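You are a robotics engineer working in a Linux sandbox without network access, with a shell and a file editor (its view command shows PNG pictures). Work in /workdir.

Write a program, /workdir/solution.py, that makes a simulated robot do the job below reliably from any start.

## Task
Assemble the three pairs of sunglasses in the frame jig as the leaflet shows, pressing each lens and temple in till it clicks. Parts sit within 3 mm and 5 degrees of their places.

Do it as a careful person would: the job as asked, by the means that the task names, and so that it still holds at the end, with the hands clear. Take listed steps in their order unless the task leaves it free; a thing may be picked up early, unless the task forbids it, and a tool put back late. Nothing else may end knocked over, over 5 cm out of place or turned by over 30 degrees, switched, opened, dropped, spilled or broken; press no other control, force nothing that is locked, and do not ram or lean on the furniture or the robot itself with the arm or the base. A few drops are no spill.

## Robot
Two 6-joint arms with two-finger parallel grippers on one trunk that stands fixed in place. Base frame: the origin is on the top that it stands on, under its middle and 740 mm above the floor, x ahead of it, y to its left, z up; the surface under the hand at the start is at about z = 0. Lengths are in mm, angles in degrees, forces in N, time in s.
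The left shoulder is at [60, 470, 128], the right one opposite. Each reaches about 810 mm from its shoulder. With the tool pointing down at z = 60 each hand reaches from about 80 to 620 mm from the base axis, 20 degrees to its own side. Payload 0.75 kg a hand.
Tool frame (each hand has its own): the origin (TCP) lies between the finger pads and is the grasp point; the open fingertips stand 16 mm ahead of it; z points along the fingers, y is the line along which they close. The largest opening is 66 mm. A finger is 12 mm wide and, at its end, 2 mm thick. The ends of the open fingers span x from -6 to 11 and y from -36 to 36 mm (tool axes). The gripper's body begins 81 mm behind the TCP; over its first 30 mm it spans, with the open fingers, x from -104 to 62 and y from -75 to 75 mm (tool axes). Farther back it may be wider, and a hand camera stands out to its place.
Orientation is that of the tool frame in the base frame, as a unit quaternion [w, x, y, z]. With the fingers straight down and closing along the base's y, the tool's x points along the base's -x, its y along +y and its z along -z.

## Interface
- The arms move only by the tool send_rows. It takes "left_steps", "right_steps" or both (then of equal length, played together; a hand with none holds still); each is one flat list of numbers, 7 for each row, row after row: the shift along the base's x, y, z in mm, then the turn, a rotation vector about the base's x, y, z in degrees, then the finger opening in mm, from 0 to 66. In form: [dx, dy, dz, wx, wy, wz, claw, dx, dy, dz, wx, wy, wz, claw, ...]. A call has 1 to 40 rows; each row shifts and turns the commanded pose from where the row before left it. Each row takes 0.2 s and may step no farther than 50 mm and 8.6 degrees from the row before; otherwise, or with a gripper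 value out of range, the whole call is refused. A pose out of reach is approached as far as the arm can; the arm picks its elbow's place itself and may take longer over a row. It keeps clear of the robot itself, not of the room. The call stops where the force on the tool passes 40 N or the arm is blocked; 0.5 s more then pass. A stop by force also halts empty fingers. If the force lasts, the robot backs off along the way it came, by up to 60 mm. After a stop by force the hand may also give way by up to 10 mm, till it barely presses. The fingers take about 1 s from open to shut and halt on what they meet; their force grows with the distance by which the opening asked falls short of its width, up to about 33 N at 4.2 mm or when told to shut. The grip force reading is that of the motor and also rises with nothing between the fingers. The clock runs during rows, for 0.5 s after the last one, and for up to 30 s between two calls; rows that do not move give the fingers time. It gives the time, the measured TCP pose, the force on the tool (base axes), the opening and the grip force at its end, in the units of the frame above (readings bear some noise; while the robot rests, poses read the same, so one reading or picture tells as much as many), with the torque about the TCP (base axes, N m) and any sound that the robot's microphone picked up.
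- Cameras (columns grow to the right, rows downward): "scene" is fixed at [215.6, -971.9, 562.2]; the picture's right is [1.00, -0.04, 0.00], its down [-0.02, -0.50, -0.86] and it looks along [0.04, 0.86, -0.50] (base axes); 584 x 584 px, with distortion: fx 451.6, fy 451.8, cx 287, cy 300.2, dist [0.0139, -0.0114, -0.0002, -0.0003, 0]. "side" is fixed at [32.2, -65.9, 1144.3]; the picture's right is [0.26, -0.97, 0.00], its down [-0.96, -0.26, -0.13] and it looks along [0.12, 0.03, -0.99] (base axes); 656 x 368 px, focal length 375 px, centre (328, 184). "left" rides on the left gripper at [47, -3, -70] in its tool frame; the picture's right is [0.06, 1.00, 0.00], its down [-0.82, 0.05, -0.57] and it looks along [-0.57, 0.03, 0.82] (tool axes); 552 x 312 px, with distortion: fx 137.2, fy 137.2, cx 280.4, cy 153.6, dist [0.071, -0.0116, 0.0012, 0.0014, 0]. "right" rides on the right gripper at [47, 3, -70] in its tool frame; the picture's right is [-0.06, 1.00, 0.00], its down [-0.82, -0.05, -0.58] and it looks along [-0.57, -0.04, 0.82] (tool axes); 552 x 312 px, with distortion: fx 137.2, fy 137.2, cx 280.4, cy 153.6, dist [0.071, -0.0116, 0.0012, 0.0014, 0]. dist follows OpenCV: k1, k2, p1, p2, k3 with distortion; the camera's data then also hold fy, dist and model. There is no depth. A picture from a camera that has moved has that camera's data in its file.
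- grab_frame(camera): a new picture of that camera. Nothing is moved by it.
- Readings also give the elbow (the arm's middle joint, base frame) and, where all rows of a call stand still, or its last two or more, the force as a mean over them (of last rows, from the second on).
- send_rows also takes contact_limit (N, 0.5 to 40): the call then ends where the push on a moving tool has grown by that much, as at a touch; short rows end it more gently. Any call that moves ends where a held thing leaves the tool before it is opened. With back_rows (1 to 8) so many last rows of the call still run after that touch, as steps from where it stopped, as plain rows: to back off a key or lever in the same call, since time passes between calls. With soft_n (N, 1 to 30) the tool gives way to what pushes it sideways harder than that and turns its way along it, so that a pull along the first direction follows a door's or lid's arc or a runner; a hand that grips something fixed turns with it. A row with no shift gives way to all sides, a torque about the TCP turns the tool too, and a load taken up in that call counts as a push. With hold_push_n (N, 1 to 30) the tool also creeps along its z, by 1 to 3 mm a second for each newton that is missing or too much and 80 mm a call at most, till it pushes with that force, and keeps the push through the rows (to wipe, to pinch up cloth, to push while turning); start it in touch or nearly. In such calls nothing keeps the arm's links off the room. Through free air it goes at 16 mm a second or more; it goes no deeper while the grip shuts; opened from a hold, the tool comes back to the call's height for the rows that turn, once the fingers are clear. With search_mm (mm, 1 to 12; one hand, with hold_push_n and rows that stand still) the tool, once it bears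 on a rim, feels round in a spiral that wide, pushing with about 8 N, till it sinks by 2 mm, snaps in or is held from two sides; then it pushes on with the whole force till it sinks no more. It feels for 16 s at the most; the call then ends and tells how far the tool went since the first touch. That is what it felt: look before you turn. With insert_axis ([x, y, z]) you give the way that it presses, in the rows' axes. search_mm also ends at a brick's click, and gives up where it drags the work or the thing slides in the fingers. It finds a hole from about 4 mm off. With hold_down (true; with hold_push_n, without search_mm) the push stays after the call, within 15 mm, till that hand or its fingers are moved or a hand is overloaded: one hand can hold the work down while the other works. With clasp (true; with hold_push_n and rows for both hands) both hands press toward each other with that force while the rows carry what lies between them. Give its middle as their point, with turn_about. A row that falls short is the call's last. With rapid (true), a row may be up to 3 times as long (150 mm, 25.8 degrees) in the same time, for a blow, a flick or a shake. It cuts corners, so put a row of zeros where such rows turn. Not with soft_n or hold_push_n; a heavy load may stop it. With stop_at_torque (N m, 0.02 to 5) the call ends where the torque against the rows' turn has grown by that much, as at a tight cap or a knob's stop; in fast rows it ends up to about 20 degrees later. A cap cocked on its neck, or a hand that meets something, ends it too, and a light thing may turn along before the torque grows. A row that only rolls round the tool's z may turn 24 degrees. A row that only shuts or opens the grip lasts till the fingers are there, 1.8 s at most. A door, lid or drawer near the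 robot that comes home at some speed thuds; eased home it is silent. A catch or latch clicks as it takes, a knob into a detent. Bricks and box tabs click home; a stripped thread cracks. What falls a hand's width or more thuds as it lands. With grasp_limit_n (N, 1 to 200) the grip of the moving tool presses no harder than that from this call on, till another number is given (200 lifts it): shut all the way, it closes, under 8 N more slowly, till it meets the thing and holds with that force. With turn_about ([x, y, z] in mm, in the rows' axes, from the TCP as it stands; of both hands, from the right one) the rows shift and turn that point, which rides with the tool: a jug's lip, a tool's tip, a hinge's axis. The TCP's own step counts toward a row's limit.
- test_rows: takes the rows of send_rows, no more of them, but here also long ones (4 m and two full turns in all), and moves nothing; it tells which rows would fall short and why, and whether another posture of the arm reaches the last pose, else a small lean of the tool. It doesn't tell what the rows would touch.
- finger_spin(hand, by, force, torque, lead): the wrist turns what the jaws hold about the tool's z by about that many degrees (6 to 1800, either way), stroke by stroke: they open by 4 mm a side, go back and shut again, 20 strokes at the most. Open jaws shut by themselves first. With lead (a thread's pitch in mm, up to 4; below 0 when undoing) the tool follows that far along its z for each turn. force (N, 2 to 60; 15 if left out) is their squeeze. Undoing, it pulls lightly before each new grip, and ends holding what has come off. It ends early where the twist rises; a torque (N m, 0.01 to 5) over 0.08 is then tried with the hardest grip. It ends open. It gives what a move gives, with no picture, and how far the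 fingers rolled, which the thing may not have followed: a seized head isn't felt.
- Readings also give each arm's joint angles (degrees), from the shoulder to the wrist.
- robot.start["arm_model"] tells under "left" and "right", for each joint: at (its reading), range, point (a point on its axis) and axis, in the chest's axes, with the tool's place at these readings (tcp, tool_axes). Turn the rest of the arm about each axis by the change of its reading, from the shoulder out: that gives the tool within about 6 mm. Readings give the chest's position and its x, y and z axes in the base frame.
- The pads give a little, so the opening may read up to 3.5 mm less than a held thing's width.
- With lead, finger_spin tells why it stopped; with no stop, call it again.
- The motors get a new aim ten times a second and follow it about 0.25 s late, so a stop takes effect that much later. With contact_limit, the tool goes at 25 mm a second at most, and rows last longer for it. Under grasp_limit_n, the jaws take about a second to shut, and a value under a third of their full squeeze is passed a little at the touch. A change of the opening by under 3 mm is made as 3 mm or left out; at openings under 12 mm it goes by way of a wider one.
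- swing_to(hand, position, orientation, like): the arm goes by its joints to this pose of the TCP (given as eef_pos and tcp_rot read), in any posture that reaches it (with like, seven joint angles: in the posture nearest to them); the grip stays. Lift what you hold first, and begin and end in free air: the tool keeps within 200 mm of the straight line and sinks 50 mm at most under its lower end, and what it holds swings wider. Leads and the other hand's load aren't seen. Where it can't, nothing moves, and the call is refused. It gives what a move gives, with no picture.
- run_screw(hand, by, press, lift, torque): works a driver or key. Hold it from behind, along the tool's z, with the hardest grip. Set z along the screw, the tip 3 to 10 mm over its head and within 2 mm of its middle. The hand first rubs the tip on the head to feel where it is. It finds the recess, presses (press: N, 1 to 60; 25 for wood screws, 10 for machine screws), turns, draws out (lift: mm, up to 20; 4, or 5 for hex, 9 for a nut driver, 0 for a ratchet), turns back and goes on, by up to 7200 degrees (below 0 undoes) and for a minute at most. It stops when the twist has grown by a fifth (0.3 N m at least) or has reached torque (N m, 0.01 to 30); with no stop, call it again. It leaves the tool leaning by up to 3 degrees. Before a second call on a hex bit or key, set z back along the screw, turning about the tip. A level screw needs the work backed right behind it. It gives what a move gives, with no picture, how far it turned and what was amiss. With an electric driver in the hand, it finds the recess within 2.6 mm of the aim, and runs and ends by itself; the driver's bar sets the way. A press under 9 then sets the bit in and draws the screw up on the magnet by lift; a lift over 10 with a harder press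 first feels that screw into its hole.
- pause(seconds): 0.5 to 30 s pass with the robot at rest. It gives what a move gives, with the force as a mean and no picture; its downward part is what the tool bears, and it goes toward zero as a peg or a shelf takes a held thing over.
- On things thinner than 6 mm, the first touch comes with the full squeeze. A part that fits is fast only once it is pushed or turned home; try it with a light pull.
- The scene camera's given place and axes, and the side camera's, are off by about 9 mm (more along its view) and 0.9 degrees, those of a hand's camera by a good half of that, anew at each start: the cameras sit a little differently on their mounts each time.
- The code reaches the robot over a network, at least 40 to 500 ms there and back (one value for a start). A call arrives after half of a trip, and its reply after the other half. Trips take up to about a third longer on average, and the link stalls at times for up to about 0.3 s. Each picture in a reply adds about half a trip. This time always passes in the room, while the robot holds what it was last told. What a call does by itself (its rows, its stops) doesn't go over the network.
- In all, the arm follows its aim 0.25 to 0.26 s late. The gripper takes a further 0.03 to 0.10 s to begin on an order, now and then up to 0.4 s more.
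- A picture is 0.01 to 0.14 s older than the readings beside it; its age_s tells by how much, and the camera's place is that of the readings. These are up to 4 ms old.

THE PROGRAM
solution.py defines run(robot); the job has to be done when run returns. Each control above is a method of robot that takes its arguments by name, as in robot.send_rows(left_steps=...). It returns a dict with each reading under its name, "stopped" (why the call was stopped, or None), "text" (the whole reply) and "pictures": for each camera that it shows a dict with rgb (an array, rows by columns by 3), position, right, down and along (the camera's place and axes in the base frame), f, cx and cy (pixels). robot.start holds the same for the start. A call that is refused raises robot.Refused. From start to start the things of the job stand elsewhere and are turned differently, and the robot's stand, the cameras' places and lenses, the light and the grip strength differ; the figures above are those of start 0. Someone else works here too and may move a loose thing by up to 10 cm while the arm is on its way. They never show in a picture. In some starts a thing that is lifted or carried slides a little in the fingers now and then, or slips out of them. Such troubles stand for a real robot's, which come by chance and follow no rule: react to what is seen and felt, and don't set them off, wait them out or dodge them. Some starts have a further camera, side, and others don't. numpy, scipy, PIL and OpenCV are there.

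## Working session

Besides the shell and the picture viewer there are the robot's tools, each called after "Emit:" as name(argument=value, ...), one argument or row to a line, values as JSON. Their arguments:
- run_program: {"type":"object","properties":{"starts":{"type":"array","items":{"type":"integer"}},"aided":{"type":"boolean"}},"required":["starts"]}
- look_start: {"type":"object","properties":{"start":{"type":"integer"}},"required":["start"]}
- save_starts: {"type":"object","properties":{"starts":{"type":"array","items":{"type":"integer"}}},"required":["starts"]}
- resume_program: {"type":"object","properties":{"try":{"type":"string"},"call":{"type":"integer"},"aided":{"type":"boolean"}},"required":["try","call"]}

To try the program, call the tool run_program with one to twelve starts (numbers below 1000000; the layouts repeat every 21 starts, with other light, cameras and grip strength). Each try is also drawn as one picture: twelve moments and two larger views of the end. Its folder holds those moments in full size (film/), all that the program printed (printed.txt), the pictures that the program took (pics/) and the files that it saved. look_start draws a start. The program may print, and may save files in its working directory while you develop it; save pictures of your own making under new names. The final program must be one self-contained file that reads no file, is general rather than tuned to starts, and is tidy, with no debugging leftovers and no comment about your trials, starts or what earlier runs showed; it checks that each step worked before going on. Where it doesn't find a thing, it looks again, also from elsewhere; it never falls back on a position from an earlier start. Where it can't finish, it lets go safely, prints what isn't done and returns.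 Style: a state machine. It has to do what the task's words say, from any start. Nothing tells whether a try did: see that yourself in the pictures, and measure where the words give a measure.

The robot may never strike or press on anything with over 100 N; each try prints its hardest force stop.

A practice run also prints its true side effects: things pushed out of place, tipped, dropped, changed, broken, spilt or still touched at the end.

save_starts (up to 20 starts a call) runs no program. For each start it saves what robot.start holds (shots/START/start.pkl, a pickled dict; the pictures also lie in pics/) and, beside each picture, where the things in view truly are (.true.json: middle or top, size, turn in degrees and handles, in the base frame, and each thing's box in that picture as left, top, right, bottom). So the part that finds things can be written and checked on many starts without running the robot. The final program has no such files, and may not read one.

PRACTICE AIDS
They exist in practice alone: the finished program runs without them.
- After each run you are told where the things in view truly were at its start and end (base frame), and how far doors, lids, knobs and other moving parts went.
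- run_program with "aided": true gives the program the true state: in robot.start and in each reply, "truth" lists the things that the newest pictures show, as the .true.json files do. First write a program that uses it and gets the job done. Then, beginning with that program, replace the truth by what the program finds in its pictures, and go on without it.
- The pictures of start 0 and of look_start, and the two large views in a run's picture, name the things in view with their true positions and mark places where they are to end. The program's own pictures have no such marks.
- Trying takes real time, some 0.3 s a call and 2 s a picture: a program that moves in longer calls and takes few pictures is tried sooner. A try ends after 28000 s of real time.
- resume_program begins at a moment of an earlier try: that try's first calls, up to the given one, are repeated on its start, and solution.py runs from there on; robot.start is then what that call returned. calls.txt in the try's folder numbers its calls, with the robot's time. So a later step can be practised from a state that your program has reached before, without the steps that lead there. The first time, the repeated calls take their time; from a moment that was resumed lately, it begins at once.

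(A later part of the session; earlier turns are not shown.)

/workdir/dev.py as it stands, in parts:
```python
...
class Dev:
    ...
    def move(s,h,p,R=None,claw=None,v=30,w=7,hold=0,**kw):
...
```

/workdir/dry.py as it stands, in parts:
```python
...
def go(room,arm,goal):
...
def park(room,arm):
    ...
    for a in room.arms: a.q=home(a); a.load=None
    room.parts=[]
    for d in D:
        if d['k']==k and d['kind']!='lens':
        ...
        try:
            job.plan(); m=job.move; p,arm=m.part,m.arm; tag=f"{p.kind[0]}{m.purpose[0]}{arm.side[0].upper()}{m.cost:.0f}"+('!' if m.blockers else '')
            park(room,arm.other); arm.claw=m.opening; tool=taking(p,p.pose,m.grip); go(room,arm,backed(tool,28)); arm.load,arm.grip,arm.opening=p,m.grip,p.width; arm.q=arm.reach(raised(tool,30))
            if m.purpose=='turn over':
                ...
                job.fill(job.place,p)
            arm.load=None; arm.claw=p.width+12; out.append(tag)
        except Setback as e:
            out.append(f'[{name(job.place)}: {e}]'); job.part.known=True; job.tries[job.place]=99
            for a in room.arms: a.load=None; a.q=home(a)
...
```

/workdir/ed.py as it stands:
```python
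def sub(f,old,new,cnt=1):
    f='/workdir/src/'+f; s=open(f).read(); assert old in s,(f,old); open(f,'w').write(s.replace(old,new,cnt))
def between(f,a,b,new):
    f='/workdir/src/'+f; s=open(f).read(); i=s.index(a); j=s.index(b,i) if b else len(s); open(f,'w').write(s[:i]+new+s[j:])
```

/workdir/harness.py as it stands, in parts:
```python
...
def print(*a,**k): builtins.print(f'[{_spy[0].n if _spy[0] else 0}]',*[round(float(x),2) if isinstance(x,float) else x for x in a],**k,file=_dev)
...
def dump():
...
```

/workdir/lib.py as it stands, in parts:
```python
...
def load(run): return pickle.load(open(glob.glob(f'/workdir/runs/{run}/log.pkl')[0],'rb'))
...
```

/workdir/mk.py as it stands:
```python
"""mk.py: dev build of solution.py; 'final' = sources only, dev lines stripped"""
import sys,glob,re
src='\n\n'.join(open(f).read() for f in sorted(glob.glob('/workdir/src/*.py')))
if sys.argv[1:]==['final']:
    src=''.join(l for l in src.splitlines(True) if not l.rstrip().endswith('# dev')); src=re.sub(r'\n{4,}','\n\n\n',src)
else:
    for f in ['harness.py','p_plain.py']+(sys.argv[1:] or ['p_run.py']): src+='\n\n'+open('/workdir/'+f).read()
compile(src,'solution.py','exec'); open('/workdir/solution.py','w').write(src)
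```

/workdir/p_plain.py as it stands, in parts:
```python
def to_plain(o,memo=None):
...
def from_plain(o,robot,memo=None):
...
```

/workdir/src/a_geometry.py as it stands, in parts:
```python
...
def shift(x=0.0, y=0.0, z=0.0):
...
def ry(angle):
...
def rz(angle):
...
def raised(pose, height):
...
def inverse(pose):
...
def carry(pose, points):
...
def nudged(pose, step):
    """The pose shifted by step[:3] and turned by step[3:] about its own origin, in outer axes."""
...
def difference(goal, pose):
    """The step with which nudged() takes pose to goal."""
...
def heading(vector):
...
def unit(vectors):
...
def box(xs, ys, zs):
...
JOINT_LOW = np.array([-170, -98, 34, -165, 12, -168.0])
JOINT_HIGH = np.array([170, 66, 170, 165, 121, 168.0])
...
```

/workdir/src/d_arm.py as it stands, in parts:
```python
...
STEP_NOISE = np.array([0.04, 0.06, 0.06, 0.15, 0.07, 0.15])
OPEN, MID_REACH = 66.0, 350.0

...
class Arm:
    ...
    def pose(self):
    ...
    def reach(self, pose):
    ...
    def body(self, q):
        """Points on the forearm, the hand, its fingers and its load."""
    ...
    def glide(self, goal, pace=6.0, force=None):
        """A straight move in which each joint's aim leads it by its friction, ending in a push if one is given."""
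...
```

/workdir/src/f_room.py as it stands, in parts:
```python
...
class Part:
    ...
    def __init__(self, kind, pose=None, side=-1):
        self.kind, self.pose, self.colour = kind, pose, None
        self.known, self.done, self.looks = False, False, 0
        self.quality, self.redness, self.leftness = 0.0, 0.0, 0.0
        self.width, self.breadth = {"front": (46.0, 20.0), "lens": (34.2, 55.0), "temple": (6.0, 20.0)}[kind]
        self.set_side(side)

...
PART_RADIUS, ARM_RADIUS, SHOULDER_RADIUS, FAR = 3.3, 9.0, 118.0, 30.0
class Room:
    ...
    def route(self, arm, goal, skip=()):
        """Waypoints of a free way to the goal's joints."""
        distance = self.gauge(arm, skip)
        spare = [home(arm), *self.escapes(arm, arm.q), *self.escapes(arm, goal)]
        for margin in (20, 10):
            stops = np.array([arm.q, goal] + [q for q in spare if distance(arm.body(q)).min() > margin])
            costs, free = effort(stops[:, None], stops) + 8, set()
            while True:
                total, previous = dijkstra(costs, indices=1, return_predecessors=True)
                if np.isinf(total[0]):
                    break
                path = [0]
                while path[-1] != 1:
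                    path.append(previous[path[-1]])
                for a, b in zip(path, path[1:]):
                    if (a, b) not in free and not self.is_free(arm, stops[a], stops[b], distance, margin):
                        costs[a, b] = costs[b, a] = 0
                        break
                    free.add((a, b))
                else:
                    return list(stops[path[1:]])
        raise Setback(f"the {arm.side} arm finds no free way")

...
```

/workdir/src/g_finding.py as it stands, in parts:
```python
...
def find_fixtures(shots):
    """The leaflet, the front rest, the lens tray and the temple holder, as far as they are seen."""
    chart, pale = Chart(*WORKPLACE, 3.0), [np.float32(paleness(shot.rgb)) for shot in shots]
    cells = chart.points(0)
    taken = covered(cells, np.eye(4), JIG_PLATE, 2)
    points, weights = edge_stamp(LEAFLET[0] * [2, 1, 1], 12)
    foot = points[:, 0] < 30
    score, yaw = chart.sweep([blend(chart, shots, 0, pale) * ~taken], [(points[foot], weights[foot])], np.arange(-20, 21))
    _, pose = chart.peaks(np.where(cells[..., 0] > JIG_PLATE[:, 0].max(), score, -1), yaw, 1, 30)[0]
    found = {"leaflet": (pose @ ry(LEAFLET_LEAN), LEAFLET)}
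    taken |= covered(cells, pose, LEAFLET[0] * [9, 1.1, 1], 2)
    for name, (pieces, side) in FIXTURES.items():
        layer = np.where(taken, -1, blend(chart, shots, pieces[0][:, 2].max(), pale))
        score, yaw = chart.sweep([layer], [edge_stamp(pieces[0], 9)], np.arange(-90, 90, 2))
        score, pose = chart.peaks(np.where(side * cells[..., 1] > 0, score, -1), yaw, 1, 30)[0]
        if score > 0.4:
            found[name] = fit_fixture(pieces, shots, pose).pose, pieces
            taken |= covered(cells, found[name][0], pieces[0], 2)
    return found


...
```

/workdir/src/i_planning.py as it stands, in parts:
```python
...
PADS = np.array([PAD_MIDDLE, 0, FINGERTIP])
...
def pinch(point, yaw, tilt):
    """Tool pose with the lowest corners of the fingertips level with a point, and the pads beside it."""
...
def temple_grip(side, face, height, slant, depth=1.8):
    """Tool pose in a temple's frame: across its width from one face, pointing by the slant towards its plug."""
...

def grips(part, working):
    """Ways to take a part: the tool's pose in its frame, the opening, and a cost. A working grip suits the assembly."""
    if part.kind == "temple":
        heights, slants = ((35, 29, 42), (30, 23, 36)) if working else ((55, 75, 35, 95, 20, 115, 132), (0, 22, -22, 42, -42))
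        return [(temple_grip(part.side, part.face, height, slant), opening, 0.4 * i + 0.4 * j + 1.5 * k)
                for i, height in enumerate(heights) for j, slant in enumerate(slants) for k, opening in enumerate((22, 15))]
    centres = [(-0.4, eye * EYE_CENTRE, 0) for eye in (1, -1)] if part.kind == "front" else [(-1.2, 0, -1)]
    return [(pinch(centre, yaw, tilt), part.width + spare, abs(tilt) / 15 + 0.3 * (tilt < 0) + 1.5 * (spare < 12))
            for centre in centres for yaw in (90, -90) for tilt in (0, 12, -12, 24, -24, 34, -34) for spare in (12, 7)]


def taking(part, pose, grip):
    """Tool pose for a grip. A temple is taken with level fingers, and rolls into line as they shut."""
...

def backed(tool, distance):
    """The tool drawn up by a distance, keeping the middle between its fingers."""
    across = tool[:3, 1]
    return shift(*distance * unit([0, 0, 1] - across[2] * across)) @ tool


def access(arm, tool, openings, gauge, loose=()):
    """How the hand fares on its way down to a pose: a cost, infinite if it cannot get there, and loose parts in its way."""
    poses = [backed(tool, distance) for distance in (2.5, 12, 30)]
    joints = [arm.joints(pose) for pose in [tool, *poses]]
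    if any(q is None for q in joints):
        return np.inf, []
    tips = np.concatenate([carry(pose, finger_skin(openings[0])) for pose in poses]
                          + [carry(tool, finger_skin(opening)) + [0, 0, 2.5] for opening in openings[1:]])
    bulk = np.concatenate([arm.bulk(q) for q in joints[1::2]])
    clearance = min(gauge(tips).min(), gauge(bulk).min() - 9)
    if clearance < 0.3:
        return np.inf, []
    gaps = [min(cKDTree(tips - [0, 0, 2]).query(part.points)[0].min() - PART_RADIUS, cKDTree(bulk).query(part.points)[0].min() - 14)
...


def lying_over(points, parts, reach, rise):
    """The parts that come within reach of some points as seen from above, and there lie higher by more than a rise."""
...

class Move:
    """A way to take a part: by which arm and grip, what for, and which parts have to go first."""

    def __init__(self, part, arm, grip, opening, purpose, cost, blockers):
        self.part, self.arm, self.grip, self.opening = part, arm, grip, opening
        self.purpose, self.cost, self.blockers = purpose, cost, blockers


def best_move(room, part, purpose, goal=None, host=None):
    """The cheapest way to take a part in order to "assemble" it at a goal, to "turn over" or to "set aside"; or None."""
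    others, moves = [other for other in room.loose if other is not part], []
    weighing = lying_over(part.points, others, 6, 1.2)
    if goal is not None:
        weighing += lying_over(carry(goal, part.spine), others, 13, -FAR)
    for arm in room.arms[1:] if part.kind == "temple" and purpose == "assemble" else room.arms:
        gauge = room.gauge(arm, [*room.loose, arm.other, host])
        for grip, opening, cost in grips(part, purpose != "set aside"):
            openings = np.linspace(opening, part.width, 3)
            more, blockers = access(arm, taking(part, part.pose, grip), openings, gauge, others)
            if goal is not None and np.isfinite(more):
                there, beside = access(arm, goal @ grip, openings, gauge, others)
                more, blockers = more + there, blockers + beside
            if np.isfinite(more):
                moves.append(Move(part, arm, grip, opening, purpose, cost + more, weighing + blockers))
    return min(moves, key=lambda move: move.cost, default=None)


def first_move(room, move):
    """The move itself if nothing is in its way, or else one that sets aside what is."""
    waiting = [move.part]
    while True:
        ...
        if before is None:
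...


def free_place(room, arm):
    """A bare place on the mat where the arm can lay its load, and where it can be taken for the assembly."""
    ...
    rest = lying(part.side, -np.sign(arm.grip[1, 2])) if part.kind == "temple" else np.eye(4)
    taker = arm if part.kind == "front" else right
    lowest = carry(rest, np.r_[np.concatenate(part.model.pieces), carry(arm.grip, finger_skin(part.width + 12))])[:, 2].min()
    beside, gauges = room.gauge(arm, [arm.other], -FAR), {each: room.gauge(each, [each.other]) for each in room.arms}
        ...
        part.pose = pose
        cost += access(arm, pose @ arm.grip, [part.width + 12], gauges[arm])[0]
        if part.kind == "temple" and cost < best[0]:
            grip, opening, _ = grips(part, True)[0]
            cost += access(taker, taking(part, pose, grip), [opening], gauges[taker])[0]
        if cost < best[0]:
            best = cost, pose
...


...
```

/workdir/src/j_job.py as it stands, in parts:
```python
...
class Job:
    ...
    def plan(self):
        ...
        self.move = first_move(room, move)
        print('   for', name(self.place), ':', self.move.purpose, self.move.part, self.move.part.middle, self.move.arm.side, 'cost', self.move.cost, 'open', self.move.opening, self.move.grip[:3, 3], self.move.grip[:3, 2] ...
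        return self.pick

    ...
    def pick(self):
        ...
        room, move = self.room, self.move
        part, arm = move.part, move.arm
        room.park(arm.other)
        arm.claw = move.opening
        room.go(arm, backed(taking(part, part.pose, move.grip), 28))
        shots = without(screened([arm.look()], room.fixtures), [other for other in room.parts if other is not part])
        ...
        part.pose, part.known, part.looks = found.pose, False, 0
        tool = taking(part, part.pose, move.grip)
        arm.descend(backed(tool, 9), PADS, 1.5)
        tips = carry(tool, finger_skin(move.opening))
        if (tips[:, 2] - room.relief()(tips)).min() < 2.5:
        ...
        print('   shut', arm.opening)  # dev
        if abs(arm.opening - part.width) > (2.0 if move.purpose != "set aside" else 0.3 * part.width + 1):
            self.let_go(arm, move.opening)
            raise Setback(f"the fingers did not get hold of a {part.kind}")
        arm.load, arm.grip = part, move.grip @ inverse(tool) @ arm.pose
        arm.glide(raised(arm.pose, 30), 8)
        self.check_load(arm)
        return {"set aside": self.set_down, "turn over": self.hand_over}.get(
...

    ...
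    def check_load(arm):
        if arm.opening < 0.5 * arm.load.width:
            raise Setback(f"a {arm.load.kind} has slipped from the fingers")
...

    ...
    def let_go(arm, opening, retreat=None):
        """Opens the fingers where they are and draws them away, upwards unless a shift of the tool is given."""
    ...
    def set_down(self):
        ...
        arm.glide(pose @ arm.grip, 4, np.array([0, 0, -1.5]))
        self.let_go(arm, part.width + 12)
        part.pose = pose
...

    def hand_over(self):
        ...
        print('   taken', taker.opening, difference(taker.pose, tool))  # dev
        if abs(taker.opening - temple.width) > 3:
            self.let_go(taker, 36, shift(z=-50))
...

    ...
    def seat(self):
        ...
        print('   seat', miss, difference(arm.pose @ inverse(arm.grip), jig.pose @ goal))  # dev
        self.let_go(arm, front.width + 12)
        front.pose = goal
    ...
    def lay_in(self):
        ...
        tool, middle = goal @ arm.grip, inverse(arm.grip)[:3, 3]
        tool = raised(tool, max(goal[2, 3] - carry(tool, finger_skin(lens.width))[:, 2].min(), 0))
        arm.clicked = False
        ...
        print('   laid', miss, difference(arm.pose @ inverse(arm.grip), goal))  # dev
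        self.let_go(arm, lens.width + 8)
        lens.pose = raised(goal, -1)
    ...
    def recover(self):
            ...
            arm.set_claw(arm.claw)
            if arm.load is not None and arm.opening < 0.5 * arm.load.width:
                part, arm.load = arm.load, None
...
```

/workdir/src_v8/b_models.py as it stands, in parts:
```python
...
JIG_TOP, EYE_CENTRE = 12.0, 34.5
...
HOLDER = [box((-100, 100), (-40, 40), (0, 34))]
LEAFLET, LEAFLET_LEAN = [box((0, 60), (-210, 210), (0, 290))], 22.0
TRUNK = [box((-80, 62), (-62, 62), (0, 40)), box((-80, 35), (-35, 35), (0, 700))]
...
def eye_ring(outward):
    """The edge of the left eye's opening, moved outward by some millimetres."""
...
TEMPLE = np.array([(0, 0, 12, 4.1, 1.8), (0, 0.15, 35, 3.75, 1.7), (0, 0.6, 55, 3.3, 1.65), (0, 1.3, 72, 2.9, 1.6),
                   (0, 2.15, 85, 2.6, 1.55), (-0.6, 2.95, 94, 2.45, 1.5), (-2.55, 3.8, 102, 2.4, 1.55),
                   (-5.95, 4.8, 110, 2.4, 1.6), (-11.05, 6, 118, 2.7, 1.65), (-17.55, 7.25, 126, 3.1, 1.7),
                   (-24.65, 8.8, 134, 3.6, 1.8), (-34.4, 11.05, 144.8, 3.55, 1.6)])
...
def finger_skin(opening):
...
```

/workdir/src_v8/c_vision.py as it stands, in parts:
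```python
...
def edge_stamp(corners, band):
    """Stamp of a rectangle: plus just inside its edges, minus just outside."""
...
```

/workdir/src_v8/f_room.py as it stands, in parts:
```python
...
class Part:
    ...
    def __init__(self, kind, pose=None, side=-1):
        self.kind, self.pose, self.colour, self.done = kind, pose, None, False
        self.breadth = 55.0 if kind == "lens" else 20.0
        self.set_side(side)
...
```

View /workdir/v/a.png

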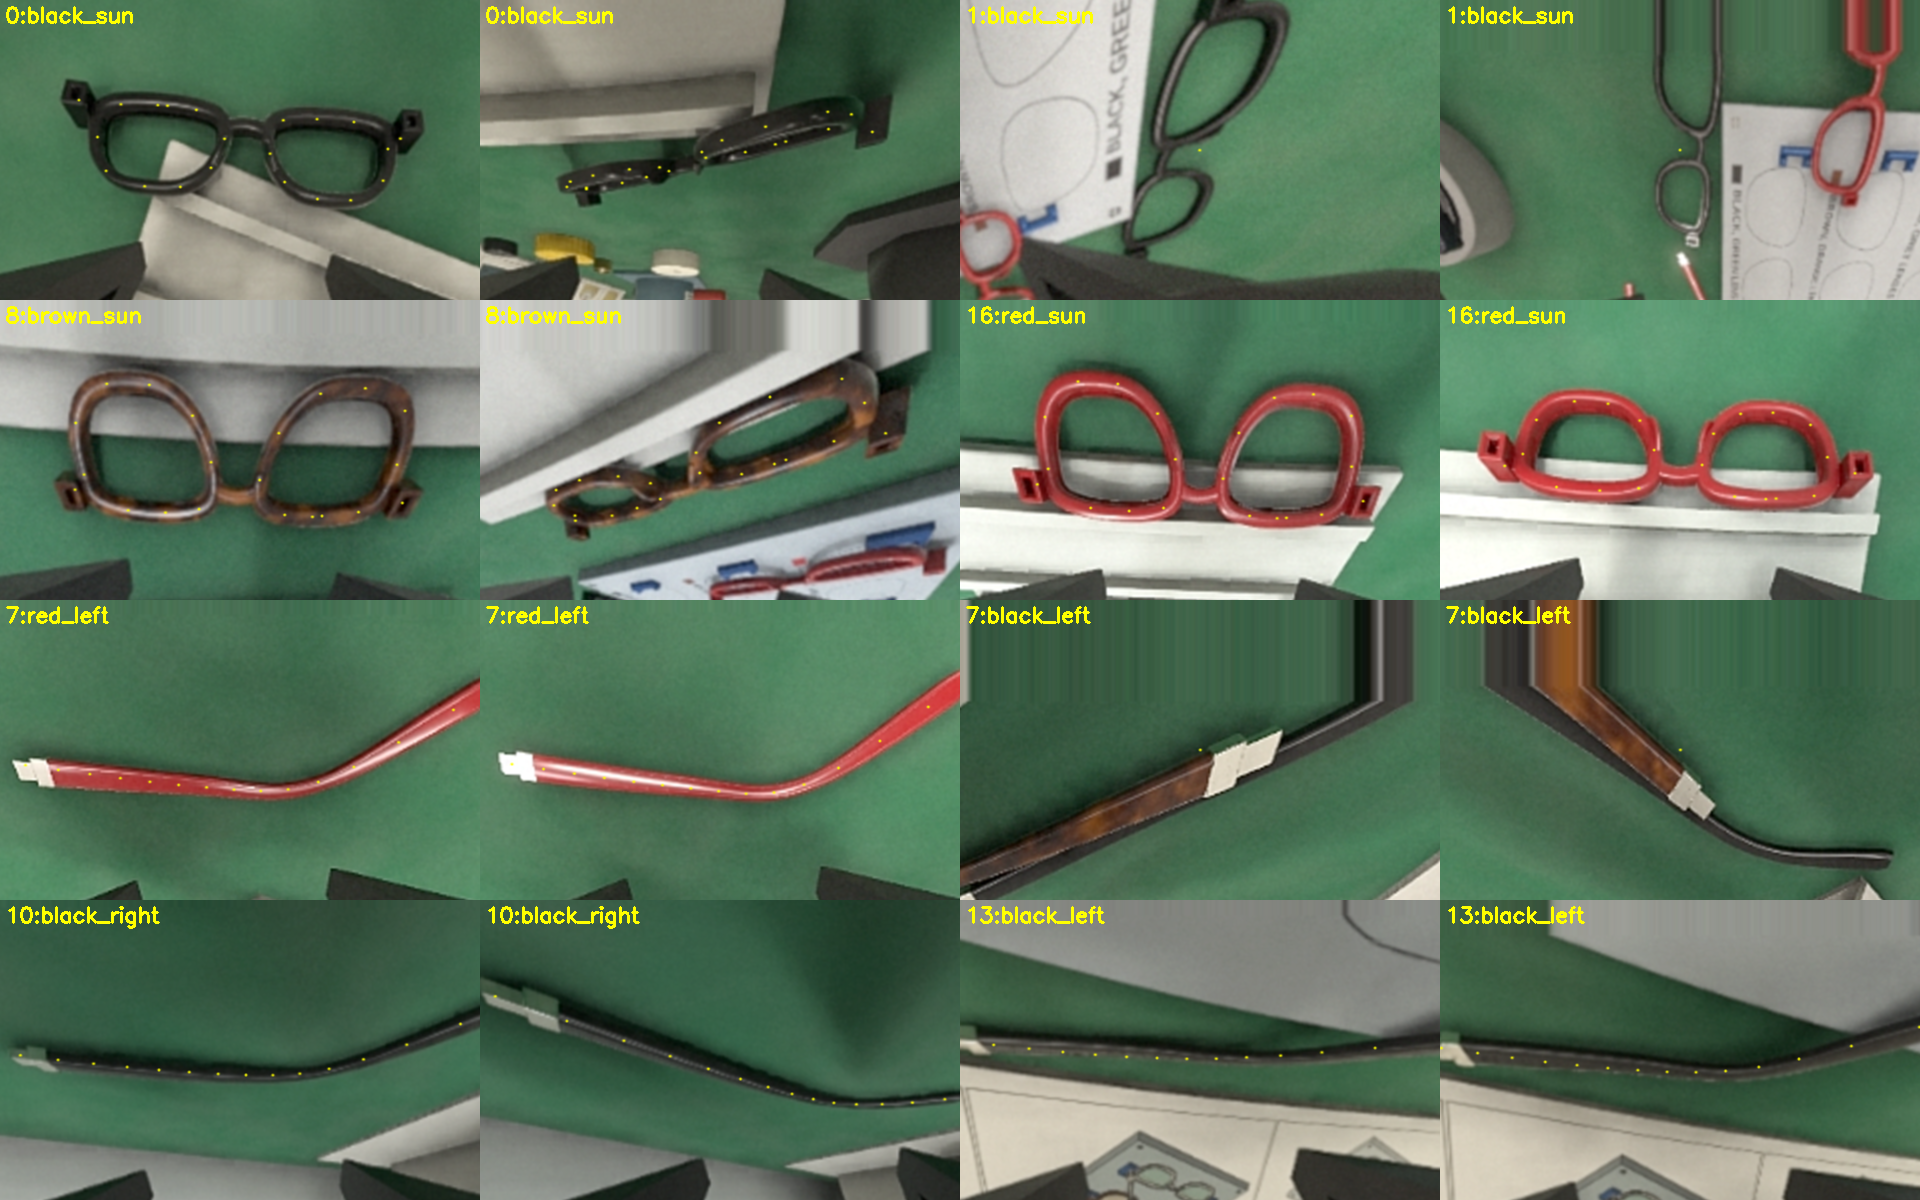

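```bash
cd /workdir && python - <<'E'
from ed import *
p='i_planning.py'
between(p,'def grips(part, working):','def backed(','''class Grip:
    """A way to take a part. Both tool poses are in the part's frame: as the part is taken, and as it is then held."""

    def __init__(self, held, width, spare, cost, taking=None):
        self.held, self.width, self.opening, self.cost = held, width, width + spare, cost
        self.taking = held if taking is None else taking


def rolled(pose, held, lean):
    """A grip on a lying temple with the fingers level, or leaning; the temple rolls into line as they shut."""
    tool = pose @ held
    axis, pads = unit(np.cross(tool[:3, 1], pose[:3, 1])), carry(tool, PADS)
    roll = lean - np.degrees(np.arctan(tool[2, 1] / np.cross(axis, tool[:3, 1])[2]))
    return inverse(pose) @ nudged(shift(*pads), np.r_[0, 0, 0, roll * axis]) @ shift(*-pads) @ tool


def grips(part, working):
    """Ways to take a part, the better ones first. A working grip on a temple suits plugging it in."""
    found = []
    if part.kind == "temple":
        choices = [(35, 29, 42), (30, 23, 36), (0,)] if working else [(55, 75, 35, 95, 20, 115, 132), (0, 22, -22, 42, -42), (0, 11, -11, 20, -20)]
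        for (i, height), (j, slant), (_, lean) in itertools.product(*map(enumerate, choices)):
            held = temple_grip(part.side, part.face, height, slant)
            width, cost = 2 * np.interp(height, *TEMPLE[:, 2:4].T) - 1.3, 0.4 * (i + j) + abs(lean) / 4
            found += [Grip(held, width, spare, cost + 1.5 * (spare < 12), rolled(part.pose, held, lean)) for spare in (16, 9)]
    else:
        pinches = [((-1.2, 0, -1), 0, 34.2, 0)]
        if part.kind == "front":
            walls = [(point + [0, EYE_CENTRE], heading(way)) for point, way in zip(eye_ring(3.3), eye_ring(1) - eye_ring(0))]
            pinches = [((-0.4, eye * EYE_CENTRE, 0), 0, 46.0, 0) for eye in (1, -1)]
            pinches += [((x, eye * y, 0), eye * normal, 6.0, 3) for (x, y), normal in walls[:28:2] if 22 < y < 52 for eye in (1, -1)]
        for (point, normal, width, cost), yaw, tilt, spare in itertools.product(pinches, (90, -90), (0, 12, -12, 24, -24, 34, -34), (12, 7)):
            found.append(Grip(pinch(point, normal + yaw, tilt), width, spare, cost + abs(tilt) / 15 + 0.3 * (tilt < 0) + 1.5 * (spare < 12)))
    return sorted(found, key=lambda grip: grip.cost)


''')
sub(p,'def access(arm, tool, openings, gauge, loose=()):','def access(arm, tool, grip, gauge, loose=()):')
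between(p,'    tips = np.concatenate([carry(pose, finger_skin(openings[0]))','    bulk =','''    tips = np.concatenate([carry(pose, finger_skin(grip.opening)) for pose in poses]
                          + [carry(poses[0], finger_skin(opening)) for opening in ((grip.opening + grip.width) / 2, grip.width)])
''')
between(p,'class Move:','def first_move','''class Move:
    """A way to take a part: by which arm and grip, what for, and which parts have to go first."""

    def __init__(self, part, arm, grip, purpose, blockers):
        self.part, self.arm, self.grip, self.purpose, self.blockers = part, arm, grip, purpose, blockers


def best_move(room, part, purpose, goal=None, host=None):
    """The cheapest way to take a part in order to "assemble" it at a goal, to "turn over" or to "set aside"; or None."""
    others, best, least = [other for other in room.loose if other is not part], None, np.inf
    weighing = lying_over(part.points, others, 6, 1.2)
    if goal is not None:
        weighing += lying_over(carry(goal, part.spine), others, 13, -FAR)
    ground = min(carry(part.pose, np.concatenate(part.model.pieces))[:, 2].min(), 0) - 1.5
    arms = room.arms[1:] if part.kind == "temple" and purpose == "assemble" else room.arms
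    gauges = [room.gauge(arm, [*room.loose, arm.other, host], ground) for arm in arms]
    for grip, (arm, gauge) in itertools.product(grips(part, purpose != "set aside"), zip(arms, gauges)):
        cost, blockers = grip.cost, weighing
        for tool in [part.pose @ grip.taking] + ([] if goal is None else [goal @ grip.held]):
            if cost < least:
                more, beside = access(arm, tool, grip, gauge, others)
                cost, blockers = cost + more, blockers + beside
        if cost < least:
            best, least = Move(part, arm, grip, purpose, blockers), cost
            best.cost = cost  # dev
    return best


''')
sub(p,'carry(arm.grip, finger_skin(part.width + 12))','carry(arm.grip, finger_skin(own.opening))')
sub(p,'    taker = arm if part.kind == "front" else right\n','    taker, own = arm if part.kind == "front" else right, Grip(arm.grip, arm.opening, 10, 0)\n')
sub(p,'pose @ arm.grip, [part.width + 12], gauges[arm])','pose @ arm.grip, own, gauges[arm])')
between(p,'            grip, opening, _ = grips(part, True)[0]','        if cost < best[0]:','''            grip = grips(part, True)[0]
            cost += access(taker, pose @ grip.taking, grip, gauges[taker])[0]
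''')
sub('f_room.py','''        self.width, self.breadth = {"front": (46.0, 20.0), "lens": (34.2, 55.0), "temple": (6.0, 20.0)}[kind]''','''        self.breadth = 55.0 if kind == "lens" else 20.0''')
j='j_job.py'
sub(j,"'open', self.move.opening, self.move.grip[:3, 3], self.move.grip[:3, 2]","'open', self.move.grip.opening, self.move.grip.held[:3, 3], self.move.grip.held[:3, 2]")
sub(j,'''        part, arm = move.part, move.arm
        room.park(arm.other)
        arm.claw = move.opening
        room.go(arm, backed(taking(part, part.pose, move.grip), 28))''','''        part, arm, grip = move.part, move.arm, move.grip
        room.park(arm.other)
        arm.claw = grip.opening
        room.go(arm, backed(part.pose @ grip.taking, 28))''')
sub(j,'tool = taking(part, part.pose, move.grip)','tool = part.pose @ grip.taking')
sub(j,'finger_skin(move.opening)','finger_skin(grip.opening)')
sub(j,'''        if abs(arm.opening - part.width) > (2.0 if move.purpose != "set aside" else 0.3 * part.width + 1):
            self.let_go(arm, move.opening)''','''        if abs(arm.opening - grip.width) > 2.3:
            self.let_go(arm, grip.opening)''')
sub(j,'move.grip @ inverse(tool) @ arm.pose','grip.held @ inverse(tool) @ arm.pose')
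sub(j,'if arm.opening < 0.5 * arm.load.width:','if arm.opening < EMPTY:')
sub(j,'and arm.opening < 0.5 * arm.load.width:','and arm.opening < EMPTY:')
sub(j,'self.let_go(arm, part.width + 12)','self.let_go(arm, arm.opening + 10)')
sub(j,'abs(taker.opening - temple.width) > 3','not EMPTY < taker.opening < 9')
sub(j,'self.let_go(arm, front.width + 12)','self.let_go(arm, arm.opening + 10)')
sub(j,'finger_skin(lens.width)','finger_skin(arm.opening)')
sub(j,'self.let_go(arm, lens.width + 8)','self.let_go(arm, arm.opening + 8)')
sub('d_arm.py','OPEN, MID_REACH = 66.0, 350.0','OPEN, EMPTY, MID_REACH = 66.0, 1.5, 350.0')
s=open('dry.py').read()
s=s.replace("arm.claw=m.opening; tool=taking(p,p.pose,m.grip)","arm.claw=m.grip.opening; tool=p.pose@m.grip.taking").replace("p,m.grip,p.width","p,m.grip.held,m.grip.width").replace("arm.claw=p.width+12","arm.claw=m.grip.opening").replace("+('!' if","+('w' if p.kind=='front' and m.grip.width<10 else '')+('!' if")
s=s.replace("job.part.known=True;","pickle.dump(to_plain(room),open(f'/tmp/fail_{k}.pkl','wb')); job.part.known=True; out.append(traceback.format_exc().split('\\n')[2][-90:]);")
open('dry.py','w').write(s)
E
(python dry.py 0 1 7 8 16 >/tmp/a.txt &  python dry.py 10 12 13 14 >/tmp/b.txt; wait); cat /tmp/a.txt /tmp/b.txt | sed 's/ laR[0-3]//g; s/the \([a-z]*\) pair.s /\1-/g'
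```

```text
0 12 fsR0>[-199,-75] faL0 faL0 faL3w ttR0@[-200,60,50]>[-201,-95] tsR4>[-163,-271] taR1 taR0 taR0 taR0 taR0 taR0
1 8 faL1 faL2 faL3w taR0 taR5 tsR1>[-165,-148] taR0 taR0 taR0 taR0
7 13 faL0 faL2 faL0 tsR4>[-185,-176] taR0 taR0 tsR1>[-165,-148] tsR1>[-175,-249] taR0 taR0 taR0 taR0
8 14 faL0 faL3w faL0 laL2 ttR0@[-200,-60,50]>[-185,-123] tsR2>[-225,-198] taR0 taR3 tsR2>[-225,-148] tsR2>[-184,-278] taR0 taR0 taR0 taR0
16 12 faL3w faL1 faL0 taR0 taR0 tsR2>[-201,-120] taR0 tsR3>[-145,-173] taR0 taR0 tsL2>[-219,-155] taR0
10 14 faL2 faL1 faL0 ttR1@[-200,60,50]>[-183,-121] tsR2>[-241,-230] ttR0@[-200,60,50]>[-223,-121] taR0 taR0 taR0 taR0 taR0 tsR3>[-183,-121] taR0
12 18 fsR0>[-200,-174] faR0 faR0 tsR0>[-163,-154] faL3w ttR0@[-200,0,50]>[-183,-96] taR0 taR0 taR0 tsR2>[-165,-148] taR0 [brown-right temple: the right arm finds no free way] ised(pose@arm.grip,30)); p.pose=pose; tag+=f'>{p.middle[:2].round().astype(int).tolist()}' [black-right temple: the left arm finds no free way] ,goal[:3,3]+[0,0,5])); arm.q=arm.reach(goal@arm.grip@shift(z=-40)); p.pose=raised(goal,-6)
13 10 faL0 faL3 faL0 taR0 taR0 tsR8>[-183,-146] taR0 ?red-right temple tsR1>[-185,-148] taR0 taR0
14 10 faL0 faL2 faL0 [red-left temple: the right arm finds no free way] ised(pose@arm.grip,30)); p.pose=pose; tag+=f'>{p.middle[:2].round().astype(int).tolist()}' taR0 taR0 tsR4>[-165,-201] taR0 taR3 taR0
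```

```bash
cd /workdir && python t41.py 14:red_left 12:brown_right 11:red_right 6:brown_right && cat > t42.py <<'E'
from lib import *
for k in sys.argv[1:] if (sys:=__import__('sys')) else 0:
    room=from_plain(pickle.load(open(f'/tmp/fail_{k}.pkl','rb')),None); print(k,'leaflet',difference(room.fixtures['leaflet'][0]@ry(-LEAFLET_LEAN),np.eye(4)))
    for a in room.arms:
        B=a.body(a.q); d=room.gauge(a)(B); print(a.side,a.q,a.pose[:3,3],a.load,d.min(),B[d.argmin()],d.argmin(),len(B))
E
python t42.py 12 14
```

```text
14:red_left [ 158. -238.    5.] None
12:brown_right [ 170. -252.    6.] [0.84 0.55 0.02]
11:red_right [ 136. -322.    7.] [ 0.17  0.98 -0.03]
6:brown_right [ 159. -278.    2.] None
12 leaflet [177.   0.   0.   0.  -0.  -1.]
left [-11.73 -21.45 107.43   0.    94.02 -11.73] [-58.61 495.01 251.2 ] None 30.0 [-16.8  432.21 365.89] 0 866
right [  30.62    2.44  136.21   90.78   49.82 -125.95] [-69.1  -79.79 100.37] black temple -1 30.0 [   5.9  -160.91  181.85] 0 907
14 leaflet [177.   0.   0.  -0.  -0.   1.]
left [-11.79 -21.42 107.43   0.    94.   -11.79] [-54.5  402.27 249.1 ] None 30.0 [-25.35 324.53 358.43] 0 866
right [26.98 24.44 93.28  2.11 43.54 -8.85] [ 155.85 -254.85   48.83] red temple 1 -16.387385228244398 [ 212.56 -178.69   36.53] 906 907
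```

View /workdir/v/a.png

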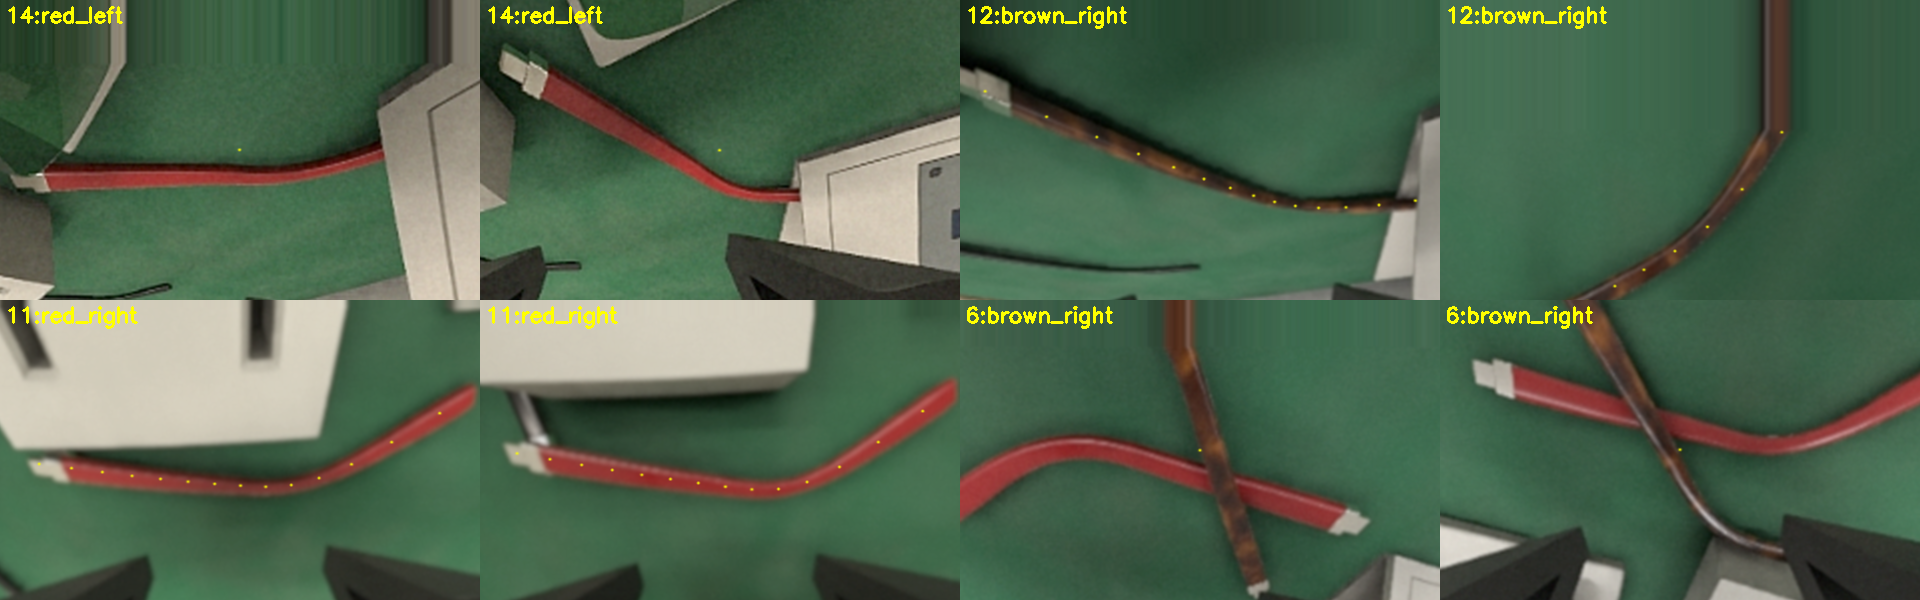

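```bash
cd /workdir && python - <<'E'
from ed import *
sub('b_models.py','LEAFLET, LEAFLET_LEAN = [box((0, 60), (-210, 210), (0, 290))], 22.0','LEAFLET, LEAFLET_LEAN = [box((0, 8), (-210, 210), (0, 290)), box((0, 60), (-130, 130), (0, 290))], 22.0')
sub('g_finding.py','edge_stamp(LEAFLET[0] * [2, 1, 1], 12)','edge_stamp(LEAFLET[0] * [15, 1, 1], 12)')
sub('g_finding.py','LEAFLET[0] * [9, 1.1, 1]','LEAFLET[0] * [60, 1.1, 1]')
f='f_room.py'
sub(f,'''        for margin in (20, 10):
            stops =''','''        random = np.random.default_rng(0)
        for margin, extra in ((20, 0), (10, 0), (10, 25), (7, 60)):
            for end in (arm.q, goal) * extra:
                spare.append(np.clip(end + random.normal([0, -8, 0, 0, 0, 0], [12, 10, 15, 15, 15, 15]), JOINT_LOW, JOINT_HIGH))
            stops =''')
sub('i_planning.py','def free_place(','''def way_up(room, arm):
    """Poses by which a load comes free: straight up, or if something overhangs it, up a little and then out."""
    gauge, start = room.gauge(arm, [*room.loose, arm.other], -FAR), arm.pose
    for length, height, angle in itertools.product((0, 30, 60), (30, 20, 10), range(0, 360, 30)):
        slide = shift(*length * rz(angle)[:3, 0])
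        poses = [raised(start, height), slide @ raised(start, height), slide @ raised(start, 45)]
        joints = [arm.joints(pose) for pose in [poses[0], *between(*poses[:2], 4), poses[2]]]
        if all(q is not None for q in joints) and min(gauge(arm.body(q)).min() for q in joints) > 2 < gauge(arm.body(joints[-1])).min() - 10:
            return poses if length else [raised(start, 30)]
    return [raised(start, 30)]


def free_place(''')
sub('i_planning.py','''        if all(q is not None for q in joints) and min(gauge(arm.body(q)).min() for q in joints) > 2 < gauge(arm.body(joints[-1])).min() - 10:
''','''        gaps = [0 if q is None else gauge(arm.body(q)).min() for q in joints]
        if min(gaps) > 2 and gaps[-1] > (12 if length else 6):
''')
sub('j_job.py','''        arm.glide(raised(arm.pose, 30), 8)
        self.check_load(arm)''','''        for pose in way_up(room, arm):
            arm.glide(pose, 8)
        self.check_load(arm)''')
s=open('dry.py').read()
s=s.replace("arm.q=arm.reach(raised(tool,30))","arm.q=arm.reach(tool); W=way_up(room,arm); tag+='~'*(len(W)-1); arm.q=arm.reach(W[-1])").replace("    room.parts=[]\n","    room.parts=[]; room.fixtures['leaflet']=room.fixtures['leaflet'][0],LEAFLET\n")
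open('dry.py','w').write(s)
E
(python dry.py 0 2 3 4 5 6 9 11  >/tmp/a.txt &  python dry.py 12 13 14 15 17 19 20 >/tmp/b.txt; wait); cat /tmp/a.txt /tmp/b.txt | sed 's/ laR[0-3]//g; s/the \([a-z]*\) pair.s /\1-/g; s/>\[[^]]*\]//g'; python mk.py
```

```text
0 12 fsR0 faL0 faL0 faL3w ttR0@[-200,60,50] tsR4 taR1 taR0 taR0 taR0 taR0 taR0
2 11 faR1 faL0 faL1 ttR0@[-200,60,50] taR0 taR0 taR0 tsR2 taR0 taR0 taR2
3 12 faL3w faL1 faL2 tsR1 ttR0@[-200,60,50] taR0 taR2 tsR2 taR0 taR0 taR0 taR0
4 12 faL0 faL1 faL0 tsR2 taR0 taR0 tsR1 taR0 tsR4 taR0 taR0 taR0
5 14 faL0 faL0 faL0 taR3 tsL1 taR0 tsR2 taR0 tsR2 taR0 taR0 tsR4 taR0
6 10 faL0 faL2 faL2 ttR2@[-200,60,50] taR0 tsR0 taR0 taR0 taR0 taR0 taR0
9 11 faL0 faL0 faL0 taR0 tsR1 taR0 tsR0 taR0 taR0 taR0 tsR1 taR0
11 13 faL1 faL0 faL0 taR0 tsL1 taR0 tsR1 tsR0 tsR2 taR0 taR0 taR0 taR0
12 22 fsR0 faR0 faR0 tsR0 faL3w ttR0@[-200,0,50] taR0 taR0 taR0 tsR2 taR0 tsR1 taR0 taR0
13 10 faL0 faL3 faL0 taR0 taR0 tsR8 taR0 ?red-right temple tsR1 taR0 taR0
14 11 faL0 faL2 faL0 tsR1~~ taR0 taR0 taR0 tsR4 taR0 taR3 taR0
15 9 faL0 faL1 faL0 ttR0@[-200,60,50] taR0 taR0 taR0 taR0 taR1 taR0
17 12 faL7w faL3w faL0 tsR0 taR1 taR0 tsR2 taR0 taR0 taR0 tsR1 taR0
19 9 faL2 faL0 faL0 taR0 tsR1 tsR1 taR0 taR0 taR0 taR0 taR0
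20 11 faL0 faL0 faL0 tsR3 tsR2 taR0 tsR1 taR0 taR0 taR0 taR0 taR0
```

```bash
cd /workdir && echo "globals()['MOST_SETBACKS']=5" > hook.py && python mk.py
```

```text
(no output)
```

Emit:
run_program(
  starts=[15,0],
  aided=true,
)

```text
start 15: the program ran to its end; ended at 1239 s after 667 calls; force stops 1, the hardest at 40 N; side effects: none; picture: runs/035_start15/film.png
truly, at the start (base frame, mm): black sunglass front middle [334.0, -17.0, 18.0], turned -97.0 degrees; brown sunglass front middle [332.0, 335.0, 19.0], turned 139.0 degrees; red sunglass front middle [157.0, 144.0, 10.0], turned -150.0 degrees; green left-hand lens middle [430.0, -143.0, 25.0], turned -90.0 degrees; green right-hand lens middle [430.0, -217.0, 25.0], turned -90.0 degrees; orange left-hand lens middle [278.0, -143.0, 25.0], turned -90.0 degrees; orange right-hand lens middle [278.0, -217.0, 25.0], turned -90.0 degrees; grey left-hand lens middle [354.0, -143.0, 25.0], turned -90.0 degrees; grey right-hand lens middle [354.0, -217.0, 25.0], turned -90.0 degrees; black left-hand plug-in temple middle [140.0, -217.0, 4.0], turned -158.0 degrees; black right-hand plug-in temple middle [383.0, -302.0, 38.0], turned 9.0 degrees; brown left-hand plug-in temple middle [531.0, -286.0, 4.0], turned -61.0 degrees; brown right-hand plug-in temple middle [462.0, -460.0, 3.0], turned 100.0 degrees; red left-hand plug-in temple middle [203.0, -41.0, 4.0], turned -48.0 degrees; red right-hand plug-in temple middle [507.0, -415.0, 3.0], turned 66.0 degrees; lens rest middle [355.0, -180.0, 12.0], turned -90.0 degrees
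truly, at the end (base frame, mm): black sunglass front middle [275.0, 19.0, 18.0], turned -90.0 degrees; brown sunglass front middle [356.0, 21.0, 18.0], turned -90.0 degrees; red sunglass front middle [435.0, 19.0, 18.0], turned -90.0 degrees; green left-hand lens middle [274.0, 54.0, 15.0], turned -90.0 degrees; green right-hand lens middle [433.0, -218.0, 25.0], turned -89.0 degrees; orange left-hand lens middle [355.0, 55.0, 15.0], turned -90.0 degrees; orange right-hand lens middle [358.0, -12.0, 17.0], turned -103.0 degrees; grey left-hand lens middle [434.0, 54.0, 15.0], turned -90.0 degrees; grey right-hand lens middle [434.0, -15.0, 15.0], turned -90.0 degrees; black left-hand plug-in temple middle [140.0, -217.0, 4.0], turned -158.0 degrees; black right-hand plug-in temple middle [383.0, -302.0, 38.0], turned 9.0 degrees; brown left-hand plug-in temple middle [531.0, -286.0, 4.0], turned -61.0 degrees; brown right-hand plug-in temple middle [462.0, -460.0, 3.0], turned 100.0 degrees; red left-hand plug-in temple middle [203.0, -41.0, 4.0], turned -48.0 degrees; red right-hand plug-in temple middle [507.0, -415.0, 3.0], turned 66.0 degrees; new felt wheel middle [305.0, 540.0, 10.0], turned -90.0 degrees
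filled 7 setbacks 5 t 1239.0

start 0: the program ran to its end; ended at 1207 s after 685 calls; force stops 1, the hardest at 45 N; side effects: none; picture: runs/035_start0/film.png
truly, at the start (base frame, mm): black sunglass front middle [256.0, 337.0, 16.0], turned 17.0 degrees; brown sunglass front middle [348.0, -28.0, 22.0], turned 28.0 degrees; red sunglass front middle [319.0, 95.0, 24.0], turned -21.0 degrees; green left-hand lens middle [430.0, -143.0, 25.0], turned -90.0 degrees; green right-hand lens middle [430.0, -217.0, 25.0], turned -90.0 degrees; orange left-hand lens middle [278.0, -143.0, 25.0], turned -90.0 degrees; orange right-hand lens middle [278.0, -217.0, 25.0], turned -90.0 degrees; grey left-hand lens middle [354.0, -143.0, 25.0], turned -90.0 degrees; grey right-hand lens middle [354.0, -217.0, 25.0], turned -90.0 degrees; black left-hand plug-in temple middle [110.0, -263.0, 4.0], turned -69.0 degrees; black right-hand plug-in temple middle [515.0, -427.0, 3.0], turned -87.0 degrees; brown left-hand plug-in temple middle [589.0, -312.0, 4.0], turned -61.0 degrees; brown right-hand plug-in temple middle [192.0, -120.0, 3.0], turned -80.0 degrees; red left-hand plug-in temple middle [267.0, -455.0, 4.0], turned -86.0 degrees; red right-hand plug-in temple middle [486.0, -351.0, 4.0], turned -19.0 degrees; front rest middle [336.0, 248.0, 9.0], turned -91.0 degrees
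truly, at the end (base frame, mm): black sunglass front middle [276.0, 20.0, 18.0], turned -90.0 degrees; brown sunglass front middle [356.0, 20.0, 18.0], turned -90.0 degrees; red sunglass front middle [435.0, 19.0, 18.0], turned -90.0 degrees; green left-hand lens middle [279.0, -8.0, 20.0], turned -84.0 degrees; green right-hand lens middle [430.0, -217.0, 25.0], turned -90.0 degrees; orange left-hand lens middle [355.0, 55.0, 15.0], turned -89.0 degrees; orange right-hand lens middle [355.0, -15.0, 15.0], turned -90.0 degrees; grey left-hand lens middle [434.0, 54.0, 15.0], turned -90.0 degrees; grey right-hand lens middle [434.0, -15.0, 15.0], turned -90.0 degrees; black left-hand plug-in temple middle [110.0, -263.0, 4.0], turned -69.0 degrees; black right-hand plug-in temple middle [515.0, -427.0, 3.0], turned -87.0 degrees; brown left-hand plug-in temple middle [589.0, -312.0, 4.0], turned -61.0 degrees; brown right-hand plug-in temple middle [192.0, -120.0, 3.0], turned -80.0 degrees; red left-hand plug-in temple middle [267.0, -455.0, 4.0], turned -86.0 degrees; red right-hand plug-in temple middle [486.0, -351.0, 4.0], turned -19.0 degrees; temple holder middle [375.0, -322.0, 17.0], turned -90.0 degrees
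filled 7 setbacks 5 t 1207.2
```

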